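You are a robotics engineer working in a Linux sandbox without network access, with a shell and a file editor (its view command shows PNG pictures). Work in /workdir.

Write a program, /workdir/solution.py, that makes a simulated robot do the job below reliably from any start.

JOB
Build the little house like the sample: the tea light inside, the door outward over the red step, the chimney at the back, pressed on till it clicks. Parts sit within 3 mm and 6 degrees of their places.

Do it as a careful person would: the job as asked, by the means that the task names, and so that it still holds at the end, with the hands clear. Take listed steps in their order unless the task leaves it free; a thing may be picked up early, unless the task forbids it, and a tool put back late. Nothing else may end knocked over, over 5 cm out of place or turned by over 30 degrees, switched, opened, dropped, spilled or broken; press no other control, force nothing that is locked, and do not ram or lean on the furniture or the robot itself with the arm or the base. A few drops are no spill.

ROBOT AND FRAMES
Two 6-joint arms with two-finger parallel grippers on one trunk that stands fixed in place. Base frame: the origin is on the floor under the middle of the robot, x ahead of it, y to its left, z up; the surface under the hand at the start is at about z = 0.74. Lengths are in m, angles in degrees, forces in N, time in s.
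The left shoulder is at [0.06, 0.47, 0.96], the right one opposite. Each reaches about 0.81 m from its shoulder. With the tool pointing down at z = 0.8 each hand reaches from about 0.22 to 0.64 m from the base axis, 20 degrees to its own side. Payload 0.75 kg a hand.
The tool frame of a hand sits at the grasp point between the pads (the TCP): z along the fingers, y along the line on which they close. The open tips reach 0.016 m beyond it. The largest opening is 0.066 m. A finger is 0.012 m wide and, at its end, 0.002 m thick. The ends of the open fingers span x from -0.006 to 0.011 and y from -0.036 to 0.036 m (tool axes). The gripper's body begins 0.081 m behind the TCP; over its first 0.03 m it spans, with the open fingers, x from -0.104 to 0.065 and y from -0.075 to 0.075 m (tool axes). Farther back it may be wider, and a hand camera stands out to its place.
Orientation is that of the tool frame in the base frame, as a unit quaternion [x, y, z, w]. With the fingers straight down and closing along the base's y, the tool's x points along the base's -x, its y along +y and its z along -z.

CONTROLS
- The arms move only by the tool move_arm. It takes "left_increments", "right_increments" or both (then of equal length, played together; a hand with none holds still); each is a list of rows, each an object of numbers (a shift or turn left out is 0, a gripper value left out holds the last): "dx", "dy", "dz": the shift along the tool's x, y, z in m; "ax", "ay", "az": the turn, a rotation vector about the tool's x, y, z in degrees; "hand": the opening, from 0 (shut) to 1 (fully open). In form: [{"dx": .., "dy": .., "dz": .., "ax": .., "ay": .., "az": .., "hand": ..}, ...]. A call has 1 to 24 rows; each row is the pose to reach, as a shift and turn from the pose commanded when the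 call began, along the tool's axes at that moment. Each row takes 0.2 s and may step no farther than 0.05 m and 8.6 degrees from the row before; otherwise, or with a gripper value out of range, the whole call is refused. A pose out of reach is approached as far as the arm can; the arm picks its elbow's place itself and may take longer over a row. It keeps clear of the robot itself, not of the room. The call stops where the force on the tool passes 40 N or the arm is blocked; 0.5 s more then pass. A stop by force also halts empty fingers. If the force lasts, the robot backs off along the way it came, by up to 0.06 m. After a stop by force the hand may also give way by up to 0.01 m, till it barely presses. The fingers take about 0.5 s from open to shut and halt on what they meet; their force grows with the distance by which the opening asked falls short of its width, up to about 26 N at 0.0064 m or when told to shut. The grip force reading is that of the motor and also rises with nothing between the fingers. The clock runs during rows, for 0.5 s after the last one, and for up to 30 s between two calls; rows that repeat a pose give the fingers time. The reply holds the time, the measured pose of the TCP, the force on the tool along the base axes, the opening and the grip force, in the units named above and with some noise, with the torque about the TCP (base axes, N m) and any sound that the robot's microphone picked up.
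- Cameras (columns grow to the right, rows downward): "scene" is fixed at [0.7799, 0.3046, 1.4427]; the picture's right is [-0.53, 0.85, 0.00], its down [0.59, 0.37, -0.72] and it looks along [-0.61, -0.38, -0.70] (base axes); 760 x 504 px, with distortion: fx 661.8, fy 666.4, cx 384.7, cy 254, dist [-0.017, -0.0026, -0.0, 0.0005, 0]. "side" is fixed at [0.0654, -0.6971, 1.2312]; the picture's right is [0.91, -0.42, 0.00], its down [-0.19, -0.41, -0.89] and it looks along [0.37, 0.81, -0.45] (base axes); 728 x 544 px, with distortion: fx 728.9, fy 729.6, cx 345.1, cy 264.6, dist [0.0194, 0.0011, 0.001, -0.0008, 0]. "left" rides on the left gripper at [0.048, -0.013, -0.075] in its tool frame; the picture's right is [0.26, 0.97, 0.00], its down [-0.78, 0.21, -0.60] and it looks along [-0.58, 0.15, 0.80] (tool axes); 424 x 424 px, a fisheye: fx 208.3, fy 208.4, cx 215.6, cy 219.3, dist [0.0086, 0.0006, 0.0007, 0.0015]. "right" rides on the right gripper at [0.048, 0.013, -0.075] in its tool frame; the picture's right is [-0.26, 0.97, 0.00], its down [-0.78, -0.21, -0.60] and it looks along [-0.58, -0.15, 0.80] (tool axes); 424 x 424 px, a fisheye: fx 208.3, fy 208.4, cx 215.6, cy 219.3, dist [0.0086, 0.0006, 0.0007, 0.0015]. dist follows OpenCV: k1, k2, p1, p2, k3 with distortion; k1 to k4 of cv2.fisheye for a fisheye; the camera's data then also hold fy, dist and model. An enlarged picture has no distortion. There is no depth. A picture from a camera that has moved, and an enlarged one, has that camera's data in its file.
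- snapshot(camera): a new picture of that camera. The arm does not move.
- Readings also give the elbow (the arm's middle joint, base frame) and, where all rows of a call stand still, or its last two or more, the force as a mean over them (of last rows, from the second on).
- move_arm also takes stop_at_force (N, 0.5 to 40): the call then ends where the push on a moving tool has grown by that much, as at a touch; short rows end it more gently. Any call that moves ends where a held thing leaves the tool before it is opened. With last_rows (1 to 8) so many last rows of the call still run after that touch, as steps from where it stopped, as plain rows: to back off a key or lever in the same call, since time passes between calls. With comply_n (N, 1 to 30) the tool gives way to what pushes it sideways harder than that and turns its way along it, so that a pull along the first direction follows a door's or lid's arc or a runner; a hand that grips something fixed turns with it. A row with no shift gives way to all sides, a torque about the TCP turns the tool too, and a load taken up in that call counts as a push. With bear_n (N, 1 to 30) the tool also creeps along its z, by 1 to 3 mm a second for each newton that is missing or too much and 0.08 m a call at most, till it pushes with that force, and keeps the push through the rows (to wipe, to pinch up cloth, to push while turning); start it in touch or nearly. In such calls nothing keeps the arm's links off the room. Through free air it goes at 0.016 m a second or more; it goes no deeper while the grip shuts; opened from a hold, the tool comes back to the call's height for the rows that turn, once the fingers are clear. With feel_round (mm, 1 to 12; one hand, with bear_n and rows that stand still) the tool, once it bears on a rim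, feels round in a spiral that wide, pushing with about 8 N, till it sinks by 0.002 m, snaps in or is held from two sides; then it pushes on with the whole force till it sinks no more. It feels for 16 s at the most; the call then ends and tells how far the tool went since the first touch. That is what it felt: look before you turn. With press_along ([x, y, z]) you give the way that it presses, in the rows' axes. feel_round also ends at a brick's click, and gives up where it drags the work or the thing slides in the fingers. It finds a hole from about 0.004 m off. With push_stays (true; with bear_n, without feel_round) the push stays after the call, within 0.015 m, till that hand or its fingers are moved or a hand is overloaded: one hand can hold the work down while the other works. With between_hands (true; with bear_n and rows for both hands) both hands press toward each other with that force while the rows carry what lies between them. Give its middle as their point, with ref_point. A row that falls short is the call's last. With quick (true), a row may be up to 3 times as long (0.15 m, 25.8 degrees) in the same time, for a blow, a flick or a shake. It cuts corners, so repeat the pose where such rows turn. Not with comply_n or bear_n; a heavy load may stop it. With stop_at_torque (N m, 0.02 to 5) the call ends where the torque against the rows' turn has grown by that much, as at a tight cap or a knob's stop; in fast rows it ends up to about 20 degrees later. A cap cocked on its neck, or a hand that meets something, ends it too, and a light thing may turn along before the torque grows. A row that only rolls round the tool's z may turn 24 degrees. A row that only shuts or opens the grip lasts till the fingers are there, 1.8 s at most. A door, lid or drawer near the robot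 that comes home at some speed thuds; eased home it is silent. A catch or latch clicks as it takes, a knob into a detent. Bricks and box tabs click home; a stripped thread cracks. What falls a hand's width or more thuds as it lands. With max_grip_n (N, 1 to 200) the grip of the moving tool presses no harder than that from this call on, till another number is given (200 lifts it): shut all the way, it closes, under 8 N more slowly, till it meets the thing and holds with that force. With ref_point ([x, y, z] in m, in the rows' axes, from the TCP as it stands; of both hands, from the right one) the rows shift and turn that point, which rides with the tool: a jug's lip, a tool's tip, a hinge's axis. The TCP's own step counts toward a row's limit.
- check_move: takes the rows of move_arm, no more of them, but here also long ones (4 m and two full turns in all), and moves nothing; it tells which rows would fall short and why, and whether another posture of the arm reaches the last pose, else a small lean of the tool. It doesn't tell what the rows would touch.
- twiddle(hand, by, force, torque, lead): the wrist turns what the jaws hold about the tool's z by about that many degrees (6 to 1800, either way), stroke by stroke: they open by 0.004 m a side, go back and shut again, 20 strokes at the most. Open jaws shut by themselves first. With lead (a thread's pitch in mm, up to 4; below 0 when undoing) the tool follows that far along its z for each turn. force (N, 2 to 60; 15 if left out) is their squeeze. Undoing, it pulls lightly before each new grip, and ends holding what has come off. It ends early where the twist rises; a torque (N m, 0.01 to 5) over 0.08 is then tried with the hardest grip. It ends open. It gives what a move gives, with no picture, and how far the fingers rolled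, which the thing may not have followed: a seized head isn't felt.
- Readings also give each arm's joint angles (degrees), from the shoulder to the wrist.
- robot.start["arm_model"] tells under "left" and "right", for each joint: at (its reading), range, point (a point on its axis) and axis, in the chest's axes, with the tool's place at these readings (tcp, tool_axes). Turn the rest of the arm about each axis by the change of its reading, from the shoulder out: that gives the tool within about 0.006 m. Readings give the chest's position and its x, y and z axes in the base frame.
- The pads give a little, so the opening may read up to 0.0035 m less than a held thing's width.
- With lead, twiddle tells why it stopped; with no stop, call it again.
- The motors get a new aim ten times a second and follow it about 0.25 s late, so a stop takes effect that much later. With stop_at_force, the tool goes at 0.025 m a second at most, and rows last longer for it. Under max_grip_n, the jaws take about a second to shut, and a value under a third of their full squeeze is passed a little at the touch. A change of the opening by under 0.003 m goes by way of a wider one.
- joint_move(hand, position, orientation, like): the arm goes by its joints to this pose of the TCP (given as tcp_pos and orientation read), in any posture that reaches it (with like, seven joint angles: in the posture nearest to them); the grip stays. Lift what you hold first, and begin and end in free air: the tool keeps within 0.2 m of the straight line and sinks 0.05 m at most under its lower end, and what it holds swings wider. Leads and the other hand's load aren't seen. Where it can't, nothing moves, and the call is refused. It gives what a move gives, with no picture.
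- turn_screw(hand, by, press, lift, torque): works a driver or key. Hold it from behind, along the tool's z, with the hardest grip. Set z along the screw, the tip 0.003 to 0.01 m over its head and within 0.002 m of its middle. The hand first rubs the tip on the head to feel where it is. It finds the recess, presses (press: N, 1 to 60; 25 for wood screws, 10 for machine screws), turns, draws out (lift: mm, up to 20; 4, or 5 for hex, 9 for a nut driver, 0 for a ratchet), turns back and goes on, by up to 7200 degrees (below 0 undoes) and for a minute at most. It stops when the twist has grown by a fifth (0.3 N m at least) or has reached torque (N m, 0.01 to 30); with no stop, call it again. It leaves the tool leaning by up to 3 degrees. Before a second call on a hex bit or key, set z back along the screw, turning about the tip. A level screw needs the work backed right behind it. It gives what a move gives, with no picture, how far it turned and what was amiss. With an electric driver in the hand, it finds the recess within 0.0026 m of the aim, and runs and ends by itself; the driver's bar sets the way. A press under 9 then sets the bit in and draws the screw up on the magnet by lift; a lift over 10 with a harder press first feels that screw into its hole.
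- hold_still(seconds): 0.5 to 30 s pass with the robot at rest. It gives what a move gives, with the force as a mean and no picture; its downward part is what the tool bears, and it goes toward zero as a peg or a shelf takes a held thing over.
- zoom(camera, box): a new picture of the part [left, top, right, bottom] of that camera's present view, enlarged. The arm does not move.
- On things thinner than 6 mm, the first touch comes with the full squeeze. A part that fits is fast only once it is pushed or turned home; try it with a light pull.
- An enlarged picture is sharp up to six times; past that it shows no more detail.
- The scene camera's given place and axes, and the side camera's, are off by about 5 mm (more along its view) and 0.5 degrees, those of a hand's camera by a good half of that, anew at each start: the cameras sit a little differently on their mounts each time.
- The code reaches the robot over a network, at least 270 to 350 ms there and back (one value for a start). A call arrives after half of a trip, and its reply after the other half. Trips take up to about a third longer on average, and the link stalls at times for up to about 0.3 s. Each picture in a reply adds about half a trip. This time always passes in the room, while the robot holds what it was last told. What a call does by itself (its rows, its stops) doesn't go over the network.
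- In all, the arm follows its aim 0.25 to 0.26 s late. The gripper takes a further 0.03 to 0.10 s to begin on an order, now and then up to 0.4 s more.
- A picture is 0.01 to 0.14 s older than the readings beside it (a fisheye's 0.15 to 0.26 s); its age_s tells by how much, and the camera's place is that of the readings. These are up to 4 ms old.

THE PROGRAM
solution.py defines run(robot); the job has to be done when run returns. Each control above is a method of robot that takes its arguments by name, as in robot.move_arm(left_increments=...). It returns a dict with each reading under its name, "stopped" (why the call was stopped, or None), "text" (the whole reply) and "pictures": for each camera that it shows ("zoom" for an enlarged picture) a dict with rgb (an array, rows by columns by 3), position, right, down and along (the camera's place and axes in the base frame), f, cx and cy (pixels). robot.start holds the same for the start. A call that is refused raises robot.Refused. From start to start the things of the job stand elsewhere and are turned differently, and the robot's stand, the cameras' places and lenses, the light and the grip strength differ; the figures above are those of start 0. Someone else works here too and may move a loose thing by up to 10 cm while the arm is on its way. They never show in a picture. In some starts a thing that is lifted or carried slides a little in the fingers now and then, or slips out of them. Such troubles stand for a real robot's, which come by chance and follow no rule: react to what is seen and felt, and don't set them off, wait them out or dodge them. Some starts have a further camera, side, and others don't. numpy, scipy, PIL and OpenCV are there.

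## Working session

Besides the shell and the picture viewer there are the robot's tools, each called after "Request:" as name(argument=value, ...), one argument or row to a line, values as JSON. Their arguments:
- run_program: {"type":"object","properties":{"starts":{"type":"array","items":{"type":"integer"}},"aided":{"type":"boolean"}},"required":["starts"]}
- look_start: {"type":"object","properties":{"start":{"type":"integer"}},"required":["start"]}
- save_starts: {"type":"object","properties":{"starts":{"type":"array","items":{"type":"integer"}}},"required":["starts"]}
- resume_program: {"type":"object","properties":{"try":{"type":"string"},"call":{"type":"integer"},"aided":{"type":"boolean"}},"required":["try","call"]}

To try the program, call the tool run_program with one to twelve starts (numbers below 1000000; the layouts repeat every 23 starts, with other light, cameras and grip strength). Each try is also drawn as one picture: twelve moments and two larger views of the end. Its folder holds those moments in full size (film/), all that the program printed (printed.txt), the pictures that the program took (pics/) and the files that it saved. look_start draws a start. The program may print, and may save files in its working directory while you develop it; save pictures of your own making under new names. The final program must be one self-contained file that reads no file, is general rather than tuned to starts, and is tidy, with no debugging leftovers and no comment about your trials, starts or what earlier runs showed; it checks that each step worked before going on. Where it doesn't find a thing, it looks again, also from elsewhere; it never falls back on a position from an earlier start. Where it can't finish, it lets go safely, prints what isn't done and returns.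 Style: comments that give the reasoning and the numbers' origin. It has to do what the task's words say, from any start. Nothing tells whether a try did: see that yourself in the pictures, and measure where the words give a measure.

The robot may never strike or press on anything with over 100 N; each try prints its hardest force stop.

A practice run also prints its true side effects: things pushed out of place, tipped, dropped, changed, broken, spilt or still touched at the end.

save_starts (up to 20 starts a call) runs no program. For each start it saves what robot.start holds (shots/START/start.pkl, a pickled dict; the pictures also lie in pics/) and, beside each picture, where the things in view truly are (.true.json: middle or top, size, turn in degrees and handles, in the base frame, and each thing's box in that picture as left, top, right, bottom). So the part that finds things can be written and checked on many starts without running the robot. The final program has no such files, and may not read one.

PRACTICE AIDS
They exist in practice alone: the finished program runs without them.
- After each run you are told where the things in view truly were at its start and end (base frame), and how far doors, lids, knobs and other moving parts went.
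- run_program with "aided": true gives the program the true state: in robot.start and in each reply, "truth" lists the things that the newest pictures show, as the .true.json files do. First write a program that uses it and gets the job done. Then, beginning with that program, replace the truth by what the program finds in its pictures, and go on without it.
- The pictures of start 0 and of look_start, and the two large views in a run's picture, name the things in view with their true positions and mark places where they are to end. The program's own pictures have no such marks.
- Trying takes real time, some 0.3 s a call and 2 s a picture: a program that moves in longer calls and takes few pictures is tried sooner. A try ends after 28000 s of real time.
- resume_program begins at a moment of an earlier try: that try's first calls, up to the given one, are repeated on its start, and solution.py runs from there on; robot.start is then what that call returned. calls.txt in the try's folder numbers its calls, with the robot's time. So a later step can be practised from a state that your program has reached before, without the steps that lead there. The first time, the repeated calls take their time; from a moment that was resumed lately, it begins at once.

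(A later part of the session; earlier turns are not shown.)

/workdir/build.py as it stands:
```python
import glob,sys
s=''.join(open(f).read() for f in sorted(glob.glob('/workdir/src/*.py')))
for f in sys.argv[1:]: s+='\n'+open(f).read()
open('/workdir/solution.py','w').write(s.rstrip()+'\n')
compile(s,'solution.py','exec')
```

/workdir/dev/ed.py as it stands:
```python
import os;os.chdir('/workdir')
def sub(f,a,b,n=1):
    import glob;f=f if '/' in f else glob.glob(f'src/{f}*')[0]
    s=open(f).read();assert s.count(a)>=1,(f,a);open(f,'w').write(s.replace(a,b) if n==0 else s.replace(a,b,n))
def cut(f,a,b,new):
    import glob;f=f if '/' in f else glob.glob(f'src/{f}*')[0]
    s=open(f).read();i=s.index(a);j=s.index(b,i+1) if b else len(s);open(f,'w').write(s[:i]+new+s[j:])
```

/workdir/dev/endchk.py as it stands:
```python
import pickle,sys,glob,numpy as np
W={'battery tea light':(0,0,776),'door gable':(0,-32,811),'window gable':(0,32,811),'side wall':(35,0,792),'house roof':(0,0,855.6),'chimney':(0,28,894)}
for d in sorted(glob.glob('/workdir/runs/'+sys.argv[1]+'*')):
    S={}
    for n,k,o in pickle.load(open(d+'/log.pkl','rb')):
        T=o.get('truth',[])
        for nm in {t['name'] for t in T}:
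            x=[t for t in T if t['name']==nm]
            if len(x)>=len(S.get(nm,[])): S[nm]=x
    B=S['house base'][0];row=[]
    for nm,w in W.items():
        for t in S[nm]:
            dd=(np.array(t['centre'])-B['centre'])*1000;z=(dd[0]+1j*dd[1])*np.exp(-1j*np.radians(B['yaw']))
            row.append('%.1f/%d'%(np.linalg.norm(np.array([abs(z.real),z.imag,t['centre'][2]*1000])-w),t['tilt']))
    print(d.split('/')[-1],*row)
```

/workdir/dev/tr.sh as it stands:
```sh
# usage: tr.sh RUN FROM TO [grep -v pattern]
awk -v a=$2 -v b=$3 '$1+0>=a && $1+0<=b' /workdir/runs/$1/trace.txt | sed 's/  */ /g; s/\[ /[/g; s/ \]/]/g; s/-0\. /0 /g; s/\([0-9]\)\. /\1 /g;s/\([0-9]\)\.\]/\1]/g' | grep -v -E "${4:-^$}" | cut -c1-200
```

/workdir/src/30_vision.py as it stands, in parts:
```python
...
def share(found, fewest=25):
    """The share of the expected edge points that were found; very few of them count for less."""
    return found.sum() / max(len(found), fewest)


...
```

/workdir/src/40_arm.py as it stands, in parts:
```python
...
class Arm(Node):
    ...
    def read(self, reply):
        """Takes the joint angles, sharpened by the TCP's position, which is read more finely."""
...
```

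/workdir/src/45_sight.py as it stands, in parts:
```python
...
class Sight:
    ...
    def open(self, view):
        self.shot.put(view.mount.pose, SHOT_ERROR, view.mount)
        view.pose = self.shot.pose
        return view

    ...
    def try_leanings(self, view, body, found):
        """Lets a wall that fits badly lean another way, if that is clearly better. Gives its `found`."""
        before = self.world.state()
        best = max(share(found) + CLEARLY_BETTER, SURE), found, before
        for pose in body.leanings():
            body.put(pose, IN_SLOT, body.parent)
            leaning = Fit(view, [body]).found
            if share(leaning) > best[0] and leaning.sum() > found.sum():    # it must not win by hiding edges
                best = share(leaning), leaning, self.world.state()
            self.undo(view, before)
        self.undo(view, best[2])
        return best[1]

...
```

```bash
cd /workdir; python3 dev/endchk.py 034 | cut -c1-200; grep -h -c "" runs/034_*/trace.txt | tr '\n' ' '; echo; grep -E "LEAN|DISAGREE|TROUBLE" runs/034_*/trace.txt | sed 's/runs.034_start//;s/.trace.txt//;s/  */ /g' | cut -c1-170 | head -40
```

```text
034_start134 1.0/0 0.2/0 0.8/0 0.1/0 0.1/0 0.6/0 0.5/0
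034_start135 1.0/0 0.5/0 0.9/0 0.9/0 0.5/0 0.6/0 0.8/0
034_start136 1.0/0 2.0/2 1.0/1 0.8/0 0.2/0 2.0/0 2.0/0
034_start137 0.0/0 0.3/0 1.7/1 0.8/0 0.8/0 1.1/0 0.6/0
034_start138 1.0/0 0.1/0 0.1/0 0.2/0 0.2/0 1.2/0 1.0/0
034_start139 1.4/0 0.9/0 1.4/1 1.0/0 0.1/0 1.1/0 1.2/0
034_start140 1.0/0 1.3/0 0.7/0 0.5/0 1.1/0 1.1/0 1.1/0
034_start141 0.0/0 0.6/0 0.6/0 0.7/0 1.2/0 1.1/0 0.3/0
034_start142 1.0/0 1.1/0 0.7/0 0.8/0 1.0/0 1.1/0 0.8/0
034_start143 0.0/0 0.3/0 0.7/0 0.2/0 0.2/0 1.1/0 1.1/0
034_start144 1.0/0 0.5/0 0.5/0 1.5/0 0.8/0 1.5/0 0.9/0
034_start145 0.0/0 0.3/0 0.7/0 0.2/0 0.2/0 0.4/0 0.5/0
400 543 336 375 415 322 422 299 316 317 355 297 
134: 216 461 DISAGREE door gable 0.60/442 t0.7 TRUE [325. 1. 840.] tilt 1 yaw -86.0
134: 227 483 DISAGREE door gable 0.62/309 t0.1 TRUE [352. 3. 827.] tilt 0 yaw -85.0
134: 260 549 LEAN door gable 0.73/60 t0.4 -> 0.98/57 t0.6 TRUE [353. 3. 811.] tilt 0 yaw -85.0
135: 47 79 TROUBLE the tea light is not where it was
135: 360 848 DISAGREE chimney 0.50/99 t0.4 TRUE [452. -86. 924.] tilt 1 yaw -40.0
135: 367 860 DISAGREE chimney 0.53/97 t0.3 TRUE [452. -88. 911.] tilt 1 yaw -40.0
135: 373 870 DISAGREE chimney 0.60/89 t1.0 TRUE [452. -90. 900.] tilt 2 yaw -39.0
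135: 381 885 LEAN door gable 0.64/42 t1.0 -> 0.92/44 t1.4 TRUE [ 434. -147. 811.] tilt 1 yaw -17.0
135: 392 913 LEAN side wall 0.73/27 t0.2 -> 0.94/30 t10.7 TRUE [ 477. -126. 792.] tilt 0 yaw 73.0
135: 436 1011 LEAN side wall 0.51/59 t11.0 -> 0.84/62 t0.1 TRUE [ 477. -126. 792.] tilt 0 yaw 73.0
135: 439 1019 LEAN side wall 0.10/42 t9.6 -> 0.74/56 t0.1 TRUE [ 477. -126. 792.] tilt 0 yaw 73.0
135: 453 1056 LEAN door gable 0.29/56 t2.6 -> 0.93/65 t7.0 TRUE [ 433. -151. 811.] tilt 7 yaw -17.0
135: 457 1063 LEAN window gable 0.18/80 t0.2 -> 0.90/130 t4.8 TRUE [455. -81. 811.] tilt 5 yaw -17.0
135: 560 1326 DISAGREE roof 0.64/417 t0.3 TRUE [ 442. -112. 874.] tilt 0 yaw -17.0
137: 315 751 TROUBLE the chimney does not sit in the fingers as it did
137: 321 760 TROUBLE the chimney does not sit in the fingers as it did
138: 264 578 DISAGREE window gable 0.58/471 t0.6 TRUE [388. -9. 830.] tilt 1 yaw -92.0
138: 358 815 LEAN door gable 0.49/39 t0.4 -> 0.96/48 t5.3 TRUE [484. -11. 811.] tilt 5 yaw 88.0
138: 417 943 LEAN window gable 0.60/51 t2.9 -> 1.00/48 t0.5 TRUE [416. -8. 811.] tilt 1 yaw -92.0
139: 229 502 LEAN door gable 0.41/186 t1.1 -> 0.95/182 t5.9 TRUE [ 339. -123. 811.] tilt 6 yaw -95.0
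140: 193 403 DISAGREE side wall 0.59/300 t1.2 TRUE [458. -46. 809.] tilt 1 yaw -103.0
140: 238 501 DISAGREE side wall 0.47/332 t3.1 TRUE [389. -28. 802.] tilt 6 yaw -103.0
140: 273 578 DISAGREE door gable 0.44/535 t1.1 TRUE [404. -98. 831.] tilt 1 yaw -14.0
140: 280 593 LEAN side wall 0.76/119 t0.2 -> 0.96/122 t0.2 TRUE [388. -30. 792.] tilt 0 yaw -105.0
141: 309 730 LEAN window gable 0.53/48 t0.2 -> 0.99/48 t1.2 TRUE [432. 36. 811.] tilt 1 yaw 9.0
142: 281 582 LEAN window gable 0.69/64 t0.1 -> 0.92/63 t0.2 TRUE [445. -60. 811.] tilt 0 yaw -15.0
143: 318 724 DISAGREE chimney 0.62/104 t0.6 TRUE [231. 12. 768.] tilt 1 yaw 13.0
144: 48 82 TROUBLE the tea light is not where it was
144: 79 138 DISAGREE tea light 0.55/381 t0.5 TRUE [ 469. -264. 802.] tilt 1 yaw -97.0
144: 252 532 LEAN side wall 0.59/95 t0.3 -> 0.94/93 t0.3 TRUE [ 481. -231. 792.] tilt 0 yaw -25.0
144: 359 755 LEAN window gable 0.53/44 t0.0 -> 0.91/43 t2.2 TRUE [ 497. -278. 811.] tilt 1 yaw 66.0
145: 236 540 LEAN door gable 0.79/67 t0.3 -> 1.00/68 t0.5 TRUE [374. -20. 811.] tilt 0 yaw -87.0
```

```bash
cd /workdir && sh dev/tr.sh 034_start135 378 458 glide | cut -c1-190 | head -90
```

```text
 378 879 see scene base+ 0.85/674 [0.3 0.7 -0.2 0 0 -0.2]
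 379 885 DELIVER right P(base [445 -119 818])
 379 885 PUT right P(base [445 -119 818])
 380 885 see right base+ 0.98/91 [0.1 -0.2 0 0 0 0] | roof+ 0.82/317 [0.4 0.7 -0.3 0.3 -0.2 0.1]
 381 885 LEAN door gable 0.64/42 t1.0 -> 0.92/44 t1.4 TRUE [434 -147 811] tilt 1 yaw -17.0
 381 885 see scene base+ 0.83/225 [0.4 0 -0.1 0 0 -0] | roof+ 0.68/252 [-0.1 0.1 0.1 0.1 0 0]
 385 898 see right base+ 0.99/87 [0.2 0 0 0 0 0] | roof+ 0.83/321 [0.2 0.3 -0.1 0.2 -0.1 0.1]
 386 898 see scene base+ 0.87/215 [0.1 0.1 0 0 0 -0] | roof+ 0.68/256 [0.1 0 -0.1 0 0 -0]
 387 905 RELEASE right base
 391 913 see right base+ 0.89/471 [0.2 0.4 0.1 0 0 -0]
 392 913 LEAN side wall 0.73/27 t0.2 -> 0.94/30 t10.7 TRUE [477 -126 792] tilt 0 yaw 73.0
 392 913 see scene base+ 0.81/704 [-0.2 -0.3 0 0 0 0]
 392 913 => roof [0.4 0.6 0 0.1 0.2 -0.2]
 392 913 => chimney [-0.2 0.1 0.6 -0.4 0.3 0.2]
 393 913 see scene* sample 0.89/432 | holder 1.00/275 | base+ 0.73/380 
 393 913 MEASURE_HOUSE
 394 913 see scene base+ 0.81/712 [0 -0.2 0 0 0 -0]
 397 920 see right* sample+ 0.83/811 [0.1 2 -1 0.1 0.1 -0.1]
 398 920 see right base+ 0.84/814 [0.2 0.5 0.4 0.1 -0.1 -0.1]
 401 931 see left* sample+ 0.87/915 [0.3 -2.5 -2.6 0 0.3 -0.3]
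 402 931 see left base+ 0.87/751 [0.4 0.6 -0.5 0 0 0.1]
 402 931 => [-0.6 -0.3 0.4 -0.1 0 0] [-0.3 0.1 0.3 10.3 0 -0.3] [0.1 -0.1 0.3 -0.4 0 0.8] [0.1 0 0.3 0.3 0 -0.4] [0.1 0.1 0.3 -0.5 0 -0.3] [0.2 0.8 -0.2 0 0.1 -0.2] [-0.1 0.1 0.6 -0.3 0.2 -0
 402 931 PICK right roof G(lean 5 hd 90 tip [0 0 52] w13)
 402 931 TAKE right roof G(lean 5 hd 90 tip [0 0 52] w13)
 406 944 see right* sample+ 0.98/314 [0.4 -0.2 -0.5 0.1 0 -0.1]
 407 944 see right base+ 0.97/379 [-0.5 0.1 0.4 0 0.1 0.1]
 411 954 see right base+ 0.83/381 [-0.2 0 0.2 -0.1 0 0.1]
 419 980 see right roof+ 0.74/291 [0.2 -1.1 0.2 -0.3 -0.1 -0.1]
 420 980 see scene roof+ 0.45/219 [0 0 -0.2 0 0 0]
 420 980 DELIVER right P( [470 -275 740])
 420 980 PUT right P( [470 -275 740])
 423 990 see right* sample+ 0.97/392 [-1.2 1 -1 0.1 0.2 0.3]
 424 990 see right roof+ 0.84/293 [0.1 -0.1 0.1 0 0 -0]
 425 990 see scene roof+ 0.90/249 [-0.4 0.2 -0.2 0.4 0.2 0]
 428 997 see right roof+ 0.83/293 [0.1 -0.1 0 -0.1 0 -0]
 429 997 see scene roof+ 0.91/250 [-0.5 0.3 -0.2 0.2 0 0.1]
 430 1004 RELEASE right 
 434 1011 see right roof+ 0.88/377 [0.3 -0.2 -0.7 -0.1 0.2 -0.2]
 435 1011 see scene roof+ 0.97/401 [-0.3 -0.1 -0.2 0 -0.2 -0]
 435 1011 => roof [70.3 -141.6 -78.7 0 0.1 -42.9]
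 436 1011 LEAN side wall 0.51/59 t11.0 -> 0.84/62 t0.1 TRUE [477 -126 792] tilt 0 yaw 73.0
 436 1011 see scene* sample 0.89/430 | holder 1.00/276 | base+ 0.66/437 | roof+ 0.92/223 
 436 1011 ADVANCE side wall
 436 1011 PICK right side wall G(lean 0 hd 0 tip [0 0 45] w6)
 436 1011 TAKE right side wall G(lean 0 hd 0 tip [0 0 45] w6)
 439 1019 LEAN side wall 0.10/42 t9.6 -> 0.74/56 t0.1 TRUE [477 -126 792] tilt 0 yaw 73.0
 439 1019 see right* sample+ 0.68/643 [0.5 0.8 0.4 0.1 -0.1 0]
 440 1019 see right base+ 0.69/703 [-0.4 0.1 0 0 -0.1 0]
 443 1029 see right base+ 0.70/580 [0.2 0.9 0 0.1 -0.2 0]
 451 1056 see right side wall 0.91/66 [0.9 -0.3 -0.3 -0.2 0 -0.1]
 452 1056 see scene side wall 0.43/62 [0.1 0.2 0.1 0 0.1 0]
 452 1056 DELIVER right P(base [478 -130 766])
 452 1056 PUT right P(base [478 -130 766])
 453 1056 LEAN door gable 0.29/56 t2.6 -> 0.93/65 t7.0 TRUE [433 -151 811] tilt 7 yaw -17.0
 453 1056 see right base+ 0.53/446 [-0.4 -0.2 0.4 0 0.1 -0] | side wall 0.92/96 [0.2 -0.1 -0.3 0 -0.1 0]
 454 1056 see scene base+ 0.86/521 [0.7 0.4 0.1 0 0 -0.1] | side wall 0.42/67 [0.2 -0.1 -0.4 0 0 0.2]
 456 1063 see right base+ 0.69/430 [0.1 -0.2 0.1 0 0.1 -0] | side wall 0.89/94 [0.2 -0.2 0 -0.1 -0.2 -0]
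 457 1063 LEAN window gable 0.18/80 t0.2 -> 0.90/130 t4.8 TRUE [455 -81 811] tilt 5 yaw -17.0
 457 1063 see scene base+ 0.75/509 [0.3 0.2 0.2 0 0 -0] | side wall 0.30/41 [0 0 -0.1 0 0 0]
```

```bash
cd /workdir && cat > /tmp/e.py <<'EOF'
exec(open('/workdir/dev/ed.py').read())
sub('45','''            if share(leaning) > best[0] and leaning.sum() > found.sum():    # it must not win by hiding edges
''','''            # It must not win by hiding edges, nor by the dozen points that one stray edge can give.
            if share(leaning) > best[0] and leaning.sum() > found.sum() + 12:
''')
EOF
python3 /tmp/e.py; cat src/10_geometry.py src/20_shapes.py src/48_grasps.py
```

```text
import copy
from collections import defaultdict, namedtuple
from functools import cached_property, lru_cache, partial, reduce
from itertools import chain, islice, product

import cv2
import numpy as np
from scipy.ndimage import binary_dilation, distance_transform_edt, grey_dilation
from scipy.sparse import coo_matrix
from scipy.sparse.csgraph import dijkstra
from scipy.spatial import ConvexHull, KDTree
from scipy.spatial.transform import Rotation

# ----------------------------------------------------------------------------------------------
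# Geometry. Lengths are in mm and angles in degrees; a pose is a 4 x 4 matrix.
# ----------------------------------------------------------------------------------------------

TABLE_Z = 740.0
UP = np.array([0.0, 0.0, 1.0])
inv, norm = np.linalg.inv, np.linalg.norm


def shift(x=0.0, y=0.0, z=0.0):
    pose = np.eye(4)
    pose[:3, 3] = x, y, z
    return pose


def turn(axis, angle):
    i, j = {"x": (1, 2), "y": (2, 0), "z": (0, 1)}[axis]
    pose = np.eye(4)
    pose[i, i] = pose[j, j] = np.cos(np.radians(angle))
    pose[j, i] = np.sin(np.radians(angle))
    pose[i, j] = -pose[j, i]
    return pose


def lean_to(azimuth, angle):
    """The turn that tips the upright over by an angle, towards an azimuth."""
    return turn("z", azimuth) @ turn("y", angle) @ turn("z", -azimuth)


def from_six(six):
    """The pose with this shift and rotation vector."""
    pose = shift(*six[:3])
    pose[:3, :3] = cv2.Rodrigues(np.radians(np.asarray(six[3:], float)))[0]
    return pose


def to_six(pose):
    return np.r_[pose[:3, 3], Rotation.from_matrix(pose[:3, :3]).as_rotvec(degrees=True)]


def carry(pose):
    """The matrix that rewrites a small motion in this pose's frame for the outer frame."""
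    matrix = np.zeros((6, 6))
    matrix[:3, :3] = matrix[3:, 3:] = pose[:3, :3]
    x, y, z = np.radians(pose[:3, 3])
    matrix[:3, 3:] = np.array([[0, -z, y], [z, 0, -x], [-y, x, 0]]) @ pose[:3, :3]
    return matrix


def apply(pose, points):
    return np.asarray(points, float) @ pose[:3, :3].T + pose[:3, 3]


def unit(vectors):
    return vectors / np.maximum(norm(vectors, axis=-1, keepdims=True), 1e-12)


def bearing(vector):
    return np.degrees(np.arctan2(vector[1], vector[0]))


def yaw_of(pose):
    return bearing(pose[:, 0])


def tilt_of(pose):
    return np.degrees(np.arccos(np.clip(pose[2, 2], -1, 1)))


def on_table(x, y, yaw=0.0):
    """A pose on the table, or an array of them."""
    x, y, angle = np.broadcast_arrays(x, y, np.radians(yaw))
    pose = np.tile(shift(z=TABLE_Z), (*x.shape, 1, 1))
    pose[..., 0, 0] = pose[..., 1, 1] = np.cos(angle)
    pose[..., 1, 0], pose[..., 0, 1], pose[..., 0, 3], pose[..., 1, 3] = np.sin(angle), -np.sin(angle), x, y
    return pose


def stages(start, end, step, angle):
    """Poses along the straight way to `end`, at most `step` mm and `angle` degrees apart."""
    six = to_six(inv(start) @ end)
    count = int(max(norm(six[:3]) / step, norm(six[3:]) / angle)) + 1
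    return [start @ from_six(six * (i + 1) / count) for i in range(count)]


def grid(*ranges):
    """All combinations of the values in these ranges, one a row."""
    return np.stack(np.meshgrid(*ranges, indexing="ij"), -1).reshape(-1, len(ranges)).astype(float)


# ----------------------------------------------------------------------------------------------
# Shapes of the things, as convex solids with a material on each face. The sizes were measured in
# enlarged pictures. Every part of the house has its front towards its own -y.
# ----------------------------------------------------------------------------------------------

TABLE, WHITE, DARK, RED, WOOD, BURNT, AMBER, HOLE, UNKNOWN = range(9)


class Solid:
    """The convex hull of some corners. Faces square to `cap_axis` may have another material."""

    def __init__(self, corners, material, cap_axis=None, cap_material=None):
        self.corners = np.asarray(corners, float)
        hull = ConvexHull(self.corners)
        _, first, face = np.unique(hull.equations.round(4) + 0.0, axis=0, return_index=True,
                                   return_inverse=True)
        self.planes, self.triangles, self.faces = hull.equations[first], hull.simplices, face.ravel()
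        self.materials = np.full(len(first), material)
        if cap_axis is not None:
            self.materials[np.abs(self.planes[:, cap_axis]) > 0.999] = cap_material
        pairs = np.array([(i, j) for i, others in enumerate(hull.neighbors) for j in others
                          if i < j and face[i] != face[j]])
        self.edges = [self.corners[np.intersect1d(*hull.simplices[pair])] for pair in pairs]
        self.edge_faces = self.faces[pairs]
        self.centre = self.corners.mean(0)
        self.radius = norm(self.corners - self.centre, axis=1).max()

    def moved(self, pose):
        solid = copy.copy(self)
        solid.corners, solid.edges = apply(pose, self.corners), apply(pose, self.edges)
        solid.centre, solid.planes = apply(pose, self.centre), self.planes @ inv(pose)
        return solid


def prism(outline, axis, low, high, material, cap_material=None):
    corners = [np.insert(np.asarray(p, float), axis, h) for p in outline for h in (low, high)]
    return Solid(corners, material, None if cap_material is None else axis, cap_material)


def oblong(a, b, width, height):
    return [(a + i * width / 2, b + j * height / 2) for i in (-1, 1) for j in (-1, 1)]


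def circle(a, b, radius, sides=24):
    angles = np.arange(sides) * 2 * np.pi / sides
    return [(a + radius * np.cos(t), b + radius * np.sin(t)) for t in angles]


def lathe(profile, material, y=0.0, sides=24):
    """A round solid about an upright axis, from (height, radius) pairs."""
    return Solid([(*p, z) for z, r in profile for p in circle(0, y, r, sides)], material)


class Shape:
    """A rigid thing, with points along all its edges. `mark` is a material that it is told by."""

    def __init__(self, solids, spacing=2.0, mark=None):
        self.solids, self.mark = solids, mark
        self.corners = np.vstack([s.corners for s in solids])
        self.middle = (self.corners.min(0) + self.corners.max(0)) / 2
        self.radius = norm(self.corners - self.middle, axis=1).max()
        marks = []
        for solid in solids:
            for (a, b), faces in zip(solid.edges, solid.edge_faces):
                count = max(1, int(norm(b - a) / spacing))
                normals = solid.planes[faces, :3] * (solid.materials[faces, None] < UNKNOWN)
                marks += [(a + (b - a) * (i + 0.5) / count, unit(b - a), normals) for i in range(count)]
        self.points, self.tangents, self.normals = map(np.array, zip(*marks))
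        self.feelers = np.vstack([self.points[::3], self.corners[::len(self.corners) // 100 + 1]])

    def distances(self, points):
        """How far each point is from the shape at least; below zero inside it."""
        columns = np.ones((4, points.size // 3))
        columns[:3] = points.reshape(-1, 3).T
        return reduce(np.minimum, [(s.planes @ columns).max(0) for s in self.solids]).reshape(points.shape[:-1])

    def looks_the_same(self, pose):
        """Whether this motion leaves the shape about as it was."""
        centres = np.array([s.centre for s in self.solids])
        return norm(apply(pose, centres)[:, None] - centres, axis=-1).min(1).max() < self.radius / 12

    def surface(self, count, random):
        """Points spread evenly over the outside: (points, normals, materials)."""
        corners = np.concatenate([s.corners[s.triangles] for s in self.solids])
        areas = norm(np.cross(corners[:, 1] - corners[:, 0], corners[:, 2] - corners[:, 0]), axis=1)
        chosen = random.choice(len(areas), 4 * count, p=areas / areas.sum())
        points = np.einsum("nk,nki->ni", random.dirichlet((1, 1, 1), len(chosen)), corners[chosen])
        normals = np.concatenate([s.planes[s.faces, :3] for s in self.solids])[chosen]
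        materials = np.concatenate([s.materials[s.faces] for s in self.solids])[chosen]
        keep = np.flatnonzero((self.distances(points + 0.01 * normals) > 0) & (materials < UNKNOWN))[:count]
        return points[keep], normals[keep], materials[keep]

    def rims(self, count, random):
        """Points spread along the sharp outer edges: (points, tangents, the two faces' normals)."""
        a, b = self.normals.transpose(1, 0, 2)
        outer = np.minimum(*self.distances(self.points + [0.3 * a - 0.1 * b, 0.3 * b - 0.1 * a])) > 0.05
        keep = random.permutation(np.flatnonzero(outer & ((a * b).sum(1) < 0.5)))[:count]
        return self.points[keep], self.tangents[keep], self.normals[keep]


def joined(*pieces, mark=None):
    """One shape from several (shape, pose) pairs."""
    return Shape([solid.moved(pose) for shape, pose in pieces for solid in shape.solids], 3.0, mark)


PLATE_TOP = 26.0    # top of the base's white plate over the table
TAB = 8.0           # depth of the tabs, the slots and the tea light's recess
HOLDER_TOP = 16.0
SLOT_PITCH = 38.0   # from one of the holder's slots to the next
RIDGE_TOP = 64.0    # over the roof's eaves
PEG = 11.0          # the height of the chimney's peg


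def wall_shape(outline, tab_width, windows, door=()):
    """Plywood, 6 mm thick, with pale faces and burnt edges. The origin is over the bevelled tab."""
    tab = [(*p, z) for z, bevel in ((0, 0), (1.2 - TAB, 0), (-TAB, 2))
           for p in oblong(0, 0, tab_width - bevel, 6 - bevel)]
    return Shape([prism(outline, 1, -3, 3, BURNT, WOOD), Solid(tab, WOOD), *door,
                  *[prism(window, 1, -3.02, 3.02, UNKNOWN) for window in windows]], mark=RED if door else None)


GABLE_OUTLINE = [(-38, 0), (38, 0), (38, 60), (0, 98), (-38, 60)]
SIDE_WALL = wall_shape(oblong(0, 29.5, 57, 59), 32, [oblong(x, 30.5, 17, 23) for x in (-13.5, 13.5)])
WINDOW_GABLE = wall_shape(GABLE_OUTLINE, 44, [circle(0, 70, 7, 8), oblong(0, 33, 22, 24)])
DOOR_GABLE = wall_shape(GABLE_OUTLINE, 44, [circle(0, 70, 7, 8), oblong(-22, 36, 13, 20), oblong(22, 36, 13, 20)],
                        [prism(circle(0, 33, 11, 16) + [(-11, 1), (11, 1)], 1, -3.6, -2.9, RED)])
DOOR_POINTS = grid((-6, -2, 2, 6), [-3.6], range(8, 40, 4))
BASE = Shape([prism(oblong(0, 0, 129.6, 103.6), 2, 0.4, PLATE_TOP - TAB - 0.4, DARK),
              prism(oblong(0, 0, 122, 96), 2, PLATE_TOP - TAB, PLATE_TOP, WOOD, WHITE),
              prism(oblong(0, -43, 30, 8), 2, PLATE_TOP, PLATE_TOP + 3, RED),
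              *[prism(cut, 2, PLATE_TOP, PLATE_TOP + 0.02, HOLE)
                for cut in (circle(0, 0, 19.2, 48), oblong(0, 32, 44.7, 6.6), oblong(0, -32, 44.7, 6.6),
                            oblong(35, 0, 6.6, 32.7), oblong(-35, 0, 6.6, 32.7))]], mark=RED)
HOLDER = Shape([prism(oblong(0, 0, 150, 90), 2, 0, HOLDER_TOP, WOOD),
                *[prism(oblong(x, 0, 6.6, width), 2, HOLDER_TOP, HOLDER_TOP + 0.02, HOLE)
                  for x, width in ((57, 32.7), (19, 44.7), (-19, 32.7), (-57, 44.7))]])
ROOF = Shape([*[prism([(0, 45.8), (0, 54.8), (s * 50, 4.6), (s * 45.8, 0)], 1, -45.7, 45.7, RED) for s in (-1, 1)],
              prism(oblong(0, RIDGE_TOP - 7.8, 13, 15.6), 1, -45.72, 45.72, WHITE),
              lathe([(RIDGE_TOP, 2.9), (RIDGE_TOP + 9.3, 2.9), (RIDGE_TOP + 11.3, 1.7)], WOOD, 28, 16)], mark=WOOD)
CHIMNEY = Shape([lathe([(0, 8), (19, 8)], DARK), lathe([(19, 9.5), (24, 9.5)], DARK)], 1.0)
TEA_LIGHT = Shape([lathe([(0, 17.8), (2, 18.4), (16.2, 18.3)], WHITE, sides=48),
                   lathe([(16.2, 2.65), (22.6, 4.65), (30.3, 2.55), (35.7, 0.3)], AMBER, sides=16)], 1.0, AMBER)

# Where the parts stand in the holder, and where they belong: on the base, the chimney on the roof.
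SIDE_SLOTS = [shift(x, 0, HOLDER_TOP) @ turn("z", 90) for x in (57, -19)]
GABLE_SLOTS = [shift(x, 0, HOLDER_TOP) @ turn("z", 90) for x in (19, -57)]
LIGHT_SEAT = shift(z=PLATE_TOP - TAB)
SIDE_SEATS = [shift(x, 0, PLATE_TOP) @ turn("z", 90) for x in (35, -35)]
DOOR_SEAT, WINDOW_SEAT = shift(0, -32, PLATE_TOP), shift(0, 32, PLATE_TOP)
ROOF_SEAT = shift(z=78)
CHIMNEY_SEAT = shift(0, 28, RIDGE_TOP)

HOUSE = joined((BASE, np.eye(4)), *[(SIDE_WALL, seat) for seat in SIDE_SEATS], (DOOR_GABLE, DOOR_SEAT),
               (WINDOW_GABLE, WINDOW_SEAT), (ROOF, ROOF_SEAT), (CHIMNEY, ROOF_SEAT @ CHIMNEY_SEAT), mark=WOOD)

# The robot's own parts, in the tool's frame. Only the fingers' ends are exact; the rest are
# envelopes that hide things in pictures and must keep clear of them.
TIP = np.array([3.5, 0.0, 15.8])
FINGERS = [Shape([Solid([(x, s * y, TIP[2]) for x in (-1.4, 8.5) for y in (-0.1, 1.5)]
                        + [(x, s * y, TIP[2] - 50) for x in (-18.7, 18.8) for y in (4.5, 22.3)], DARK),
                  Solid([(x, s * y, TIP[2] - 48) for x in (-19, 20) for y in (4, 22.5)]
                        + [(x, s * y, TIP[2] - back) for x in (-26, 31) for y in (4.5, 27.5) for back in (60, 90)],
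                        UNKNOWN)]) for s in (-1, 1)]
PALM = Shape([prism(oblong(0, 0, 44, 152), 2, -112, -70, UNKNOWN),      # the fingers' rail
              prism(oblong(45, 0, 42, 56), 2, -96, -62, UNKNOWN),       # the camera
              prism(oblong(-67, 0, 98, 50), 2, -150, -84, UNKNOWN),     # the mount on the other side
              prism(oblong(0, 0, 70, 70), 2, -235, -112, UNKNOWN)], 6.0)
LIMB = Shape([prism(oblong(0, 0, 60, 70), 2, -30, 330, UNKNOWN)], 20.0)
TRUNK = Shape([prism(oblong(-45, 0, 450, 1300), 2, 765, 833, UNKNOWN)], 20.0)     # in the room's frame


# ----------------------------------------------------------------------------------------------
# Grasps.
# ----------------------------------------------------------------------------------------------

# The pose is the tool's, in the thing's frame.
Grasp = namedtuple("Grasp", "pose cost width opening force")
LIGHT_GRIP = 12.0   # N; ample for parts of a few dozen grams, if the pads have a good hold of them
ROUND = range(0, 360, 30)


def hand_at(pose, opening):
    return [Placed(PALM, pose), *(Placed(f, pose @ shift(y=s * opening / 2)) for f, s in zip(FINGERS, (-1, 1)))]


class Grasps(list):
    """Grasps to choose from, with arrays to sift them all at once."""

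    def __init__(self, *lists):
        super().__init__(sum(lists, []))
        self.poses, self.costs = np.array([g.pose for g in self]), np.array([g.cost for g in self])
        self.openings = np.array([g.opening for g in self])

    def heights(self, pose):
        """How high the fingers are over the table, with the thing at this pose."""
        rise = (pose @ self.poses)[:, 2]
        return np.min([(rise[:, :3] @ shape.corners.T).min(1) + side * rise[:, 1] * self.openings / 2
                       for shape, side in zip(FINGERS, (-1, 1))], axis=0) + rise[:, 3] - TABLE_Z

    def possible(self, pose):
        """Which of them keep the hand off the table and the robot's trunk."""
        palms = (np.c_[PALM.corners, np.ones(len(PALM.corners))] @ (pose @ self.poses).transpose(0, 2, 1))[..., :3]
        return (np.minimum(palms[..., 2] - TABLE_Z, TRUNK.distances(palms)).min(1) > 4) & (self.heights(pose) > 0.3)


def from_above(tips, headings, width, opening, best_lean, force=LIGHT_GRIP):
    """Grasps of an upright thing, with the fingertips at one of these (x, y, z, cost). The hand may
    lean over to its camera's side: that adds reach, and the camera then sees a held part's end."""
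    return [Grasp(turn("z", heading) @ shift(*tip) @ turn("y", -lean) @ DOWN @ shift(*-TIP),
                  ((lean - best_lean) / 30) ** 2 + cost, width, opening, force)
            for *tip, cost in tips for heading in headings for lean in range(0, max(best_lean + 31, 36), 5)]


def from_all_round(frame, spots, width):
    """Grasps of a fallen part that close along a frame's y on one of these (x, z, cost). Where the
    table is in the way, the fingertips may stop short of the spot and hold with their corners."""
    ends = [(turn("y", angle) @ turn("z", spin) @ shift(*depth * UP - TIP), cost)
            for angle in range(0, 360, 10) for spin in (0, 180)
            for depth, cost in ((5, 0), (2, 0.2), (0, 0.5), (-2, 0.9))]
    return [Grasp(frame @ shift(x, 0, z) @ end, 1 + cost + more, width, min(width + 14, OPENING), FULL_GRIP)
            for x, z, cost in spots for end, more in ends]


# The fingers flare, so between the gables in the holder they take only a side wall's top.
SIDE_GRASPS = Grasps(from_above([(0, 0, 45, 0), (-7, 0, 47, 0.15), (-13, 0, 49, 0.3)], (0, 180), 6, 14, 15))
GABLE_GRASPS = Grasps(from_above([(0, 0, 74, 0)], (0, 180), 6, 20, 15))
ROOF_GRASPS = Grasps(from_above([(x, 0, RIDGE_TOP - 11.5, abs(x) / 20) for x in (0, -10, 10)], (90, 270), 13, 26, 5))
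LIGHT_GRASPS = Grasps(from_above([(0, 0, 8.8, 0), (0, 0, 10, 0.4), (0, 0, 11.5, 0.9)], ROUND, 37, 52, 0))
CHIMNEY_GRASPS = Grasps(from_above([(0, 0, 11, 0)], ROUND, 17, 32, -10, FULL_GRIP))
# The base is pinched through two opposite slots, with a fingertip in the middle of each.
BASE_GRASPS = Grasps(from_above([(0, 0, PLATE_TOP - 4.5, 0)], (0, 180), 57.4, 61, 0, FULL_GRIP),
                     from_above([(0, 0, PLATE_TOP - 4.5, 0)], (90, 270), 63.4, OPENING, -5, FULL_GRIP))

# A fallen wall is taken by its faces or its edges. Of a gable only the tab is narrow enough.
FACES, EDGES = np.eye(4), turn("z", 90)
SIDE_RESCUES = Grasps(from_all_round(FACES, [(x, z, 0.2) for x in (-18, 0, 18) for z in (10, 30, 49)], 6),
                      from_all_round(EDGES, [(0, z, abs(z - 33) / 40) for z in (8, 20, 33, 43, 52)], 57),
                      from_all_round(shift(z=29.5) @ turn("x", 90), [(x, 0, 0.8) for x in (-24, 24)], 59),
                      from_all_round(EDGES, [(0, -7.7, 1)], 32))
GABLE_RESCUES = Grasps(from_all_round(FACES, [(x, z, 0.2) for x in (-27, 27) for z in (11, 35, 56)]
                                      + [(0, 5, 0.2), (0, 82, 0.2)], 6),
                       from_all_round(EDGES, [(0, -7.7, 1)], 44))
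ROOF_RESCUES = Grasps(from_all_round(EDGES, [(x, RIDGE_TOP - 5, abs(x) / 80) for x in (-38, -19, 0, 19, 38)], 13),
                      *[from_all_round(turn("z", heading) @ shift(z=50.3) @ turn("x", 45),
                                       [(x, z, 0.6) for x in (-36, 0, 36) for z in (-35, -57)], 6.3)
                        for heading in (90, 270)])
LIGHT_RESCUES = Grasps(*[from_all_round(turn("z", heading), [(0, 10, 0)], 37) for heading in ROUND[:6]])
CHIMNEY_RESCUES = Grasps(*[from_all_round(turn("z", heading), [(0, 12, 0)], 17) for heading in ROUND[:6]])
```

```bash
cd /workdir && grep -n -E '#|"""' src/30_vision.py src/35_fallen.py src/50_plan.py | sed 's/^src.//;s/_[a-z]*.py//;s/:  */:/' | grep -v -- '-----' | sed -E 's/^([0-9]+:[0-9]+:)[^#"]*(#|""")/\1\2/' | cut -c1-150
```

```text
30:2:# Vision:the shapes' edges are fitted to the edges in a picture.
30:5:# Each material's mean and spread in (log brightness, log red/green, log green/blue), relative to
30:6:# the white table in the same picture, which takes out the exposure and the colour cast.
30:7:# TABLE
30:8:# WHITE
30:9:# DARK
30:10:# RED
30:11:# WOOD
30:12:# BURNT
30:13:# AMBER
30:14:# HOLE
30:18:"""A picture with its lens and the pose of its camera."""
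30:36:"""Where points in the camera's frame lie in the picture."""
30:55:"""Directions in the room of these pixels (the lens is undone by iteration)."""
30:68:if self.lens == "fisheye":      # black beyond the image circle
30:73:"""0 to 1: how well these colours suit the material(s)."""
30:80:"""Each material's likeness over the picture at half size, blurred by so many pixels."""
30:95:"""For each ray the distance, the material, the body's index and the normal of the first hit."""
30:118:"""How high the bodies, or else the table, reach at these spots (x, y)."""
30:119:# from so high up, all rays are as good as upright
30:125:"""The points on the bodies' edges that should show in a view, with the material on each side."""
30:139:# Rays just beside an edge tell whether it is hidden and what lies on either side. Those
30:140:# 2 pixels away must find the same, or the two sides would blur into a third material.
30:146:# else lost in its own shadow
30:152:# Edges that point at the camera crowd into few pixels: keep one point for each.
30:164:"""The steps in colour across each point: (offsets in pixels, how well each one suits)."""
30:181:"""The ways in which some bodies may be off relative to a view's camera, each of unit spread."""
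30:194:"""The outline's pixels now, and how they move with each way: (N, 2) and (N, 2, ways)."""
30:217:"""Brings the bodies within a few pixels by trying many poses, narrowing round the best ones."""
30:228:# the rest is within the fine fit's reach
30:253:"""Corrects the world until the bodies' edges lie on the picture's.
30:256:"""
30:275:# Neighbouring points err alike, so each counts as if it were twice as far off.
30:283:"""`found` for the points of one body, or for those beside one material."""
30:293:"""The share of the expected edge points that were found; very few of them count for less."""
30:298:"""Slides a shape over the table round a centre, in each of its ways to rest there.
30:302:"""
35:2:# Finding a fallen part, which may lie in any position and on other things.
35:5:# edges are sorted into so many directions
35:6:# mm; a search begins with blurred pictures and ends with sharp ones
35:10:"""For each direction, from 0 to 1, where a picture has sharp edges. Shadows and grain are soft."""
35:23:"""What a view shows that the table and the known bodies don't explain: materials and edges."""
35:31:# Known edges may be a pixel or two off, so any material expected that near will do.
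35:43:# Where edges run all ways, one in the right direction says little.
35:47:"""For points in the camera's frame: their rows and columns in the maps, and whether they show."""
35:53:"""How much of the surprise a shape explains at each of these poses."""
35:70:"""A few poses near a centre that best explain what is new in several views, the best first.
35:74:"""
50:2:# Planning:who carries a part and how, ways through the air, and places to look from.
50:5:# a grasp must stay within reach this far up and back, to go in and out straight
50:6:# the hand first stops this far back from a grasp, to look
50:7:# to keep from all things while travelling; the hand may stray by half of it
50:8:# where both arms reach the table best
50:9:# from a shoulder, seen from above, with the hand upright
50:10:# The poses in which one hand may hold a part's middle out to the other.
50:17:"""A pose on a home (or, with none, in the room) that a part enters going `depth` mm down."""
50:29:"""A body on the table. A part of the house has equally good seats, and a wall slots to wait in."""
50:33:# let go on the table at this tilt (half of what topples it), it rights itself
50:38:# How often it was moved, how often seated, and how many troubles it has met since it was picked up.
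50:51:"""Those of these places in which no other part stands."""
50:57:"""That on which the thing stands in a seat or a slot: a list of one, or empty."""
50:61:"""Whether the thing can be where it is thought to be: no more than a tab of it is inside others."""
50:67:"""The part, with what stands on it, at another pose."""
50:76:# the robot keeps about this far from itself
50:81:"""The least gap between two lists of placed shapes, or `enough` if it is wider than that."""
50:93:"""Whether placed shapes keep a gap all round, and more to the table with the low things on it."""
50:99:"""What it costs each arm to hold a part at one pose with each grasp; infinity where it can't."""
50:115:"""The further cost of a grasp for coming near other things; worked out only when asked for."""
50:117:# the gaps that the fingers and the palm would like to have
50:128:"""Good grasps for one of the arms that differ from each other: (cost, grasp)."""
50:141:"""The best of these places for the part that an arm holds, as it holds it; or None."""
50:149:"""Ways to carry one part while all else stays put. Each is a list of plans; empty if there is none."""
50:161:"""The best way for one arm to take the part from a pose to one of these places."""
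50:175:# small gains are not worth a long search
50:179:"""One arm lifts the part and holds it out, and the other takes it to one of these places."""
50:195:# The taker's camera should look down, to see the part against the table.
50:207:"""Those of the upright places from which an arm can take the part straight to its seat."""
50:213:"""The simplest way to the part's seat, or to a place where it stands handy."""
50:225:"""A way to one of these places, where the part lies so that it can go on from there."""
50:231:"""(arm, pose, shift) for a fingertip to draw the part to where it can go on from; or None."""
50:259:"""The shapes of an arm's hand, forearm and load."""
50:265:"""Joint goals that go straight up, over and straight down: the lowest such way that is clear.
50:267:"""
50:295:"""Joint goals that carry the held part low, round other things and away from the table's edge,
50:299:"""
50:301:# The arm cuts corners, so it gets twice the gap sideways; and a peak may stand between the cells.
50:319:# A part bounces about as far as it falls, and then topples.
50:336:# go round the corner of a high step
50:344:"""(arm, pose) for hand cameras to see points from one side (or any of several), each from elsewhere."""
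50:352:# The camera's best view is just past the fingertips, 20 degrees off the tool's axis.
50:366:"""A pose high at the arm's own side, where it hides as little as it can from cameras at `eyes`."""
50:378:"""Spots on the bare table with room for a part, those in reach and near a wished-for point first.
50:380:"""
50:396:"""The pose, raised or lowered until the part just touches the table."""
50:401:"""Places for a part on these spots of the table, tipped in one of these ways, facing any way."""
50:407:# Planning a site for the base. The holder is mostly out of the right arm's reach, and the base
50:408:# out of the left arm's.
50:412:"""The gap, seen from above, between a body and the base at each site (x, y, yaw)."""
50:427:"""Whether the base would come too near a body when it slides from `start` to each site."""
50:434:"""For each pose of the base, the cost of the best grasp that reaches the part's seat and,
50:435:"""
50:447:# The base won't come to lie exactly where it is meant to, so keep more in hand there.
50:454:"""Where to slide the base so that some arm can bring each part; None if there is no such place.
50:457:"""
50:477:# at most its rim may be off the bare table
50:480:# there should be room for what falls beside it
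50:487:# its neighbours may well fail too
50:492:"""Whether the parts can be mounted one by one on the base at this pose. The `relayed` ones may
50:493:"""
50:514:"""The (arm, grasp, poses of the base) that get farthest along the way to a site."""
```

```bash
cd /workdir && rm -rf old/src_v10 && cp -r src old/src_v10 && python3 build.py && python3 dev/lint.py | grep -v "undefined top"; grep -n -i -E "truth|open\(|pickle|imwrite|print\(|import " solution.py; wc -l solution.py; md5sum solution.py; cp solution.py old/solution_v10.py
```

```text
12:import copy
13:from collections import defaultdict, namedtuple
14:from functools import cached_property, lru_cache, partial, reduce
15:from itertools import chain, islice, product
17:import cv2
18:import numpy as np
19:from scipy.ndimage import binary_dilation, distance_transform_edt, grey_dilation
20:from scipy.sparse import coo_matrix
21:from scipy.sparse.csgraph import dijkstra
22:from scipy.spatial import ConvexHull, KDTree
23:from scipy.spatial.transform import Rotation
1219:    def open(self, view):
1271:            fits = [Fit(self.open(view), [body]) for view in views]
1289:                    found += guesses(self.open(view), body.shape, body.turns, tile, TILE, self.world.bodies())
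2599:                print(f"Trouble: {trouble}.")
2613:                print(f"Trouble: {trouble}.")
2621:    print(f"Not done; not in place: {', '.join(unfinished)}." if unfinished else "The house is built.")
2621 solution.py
2bd61e0e01d0b49734aed67282a87b2a  solution.py
```

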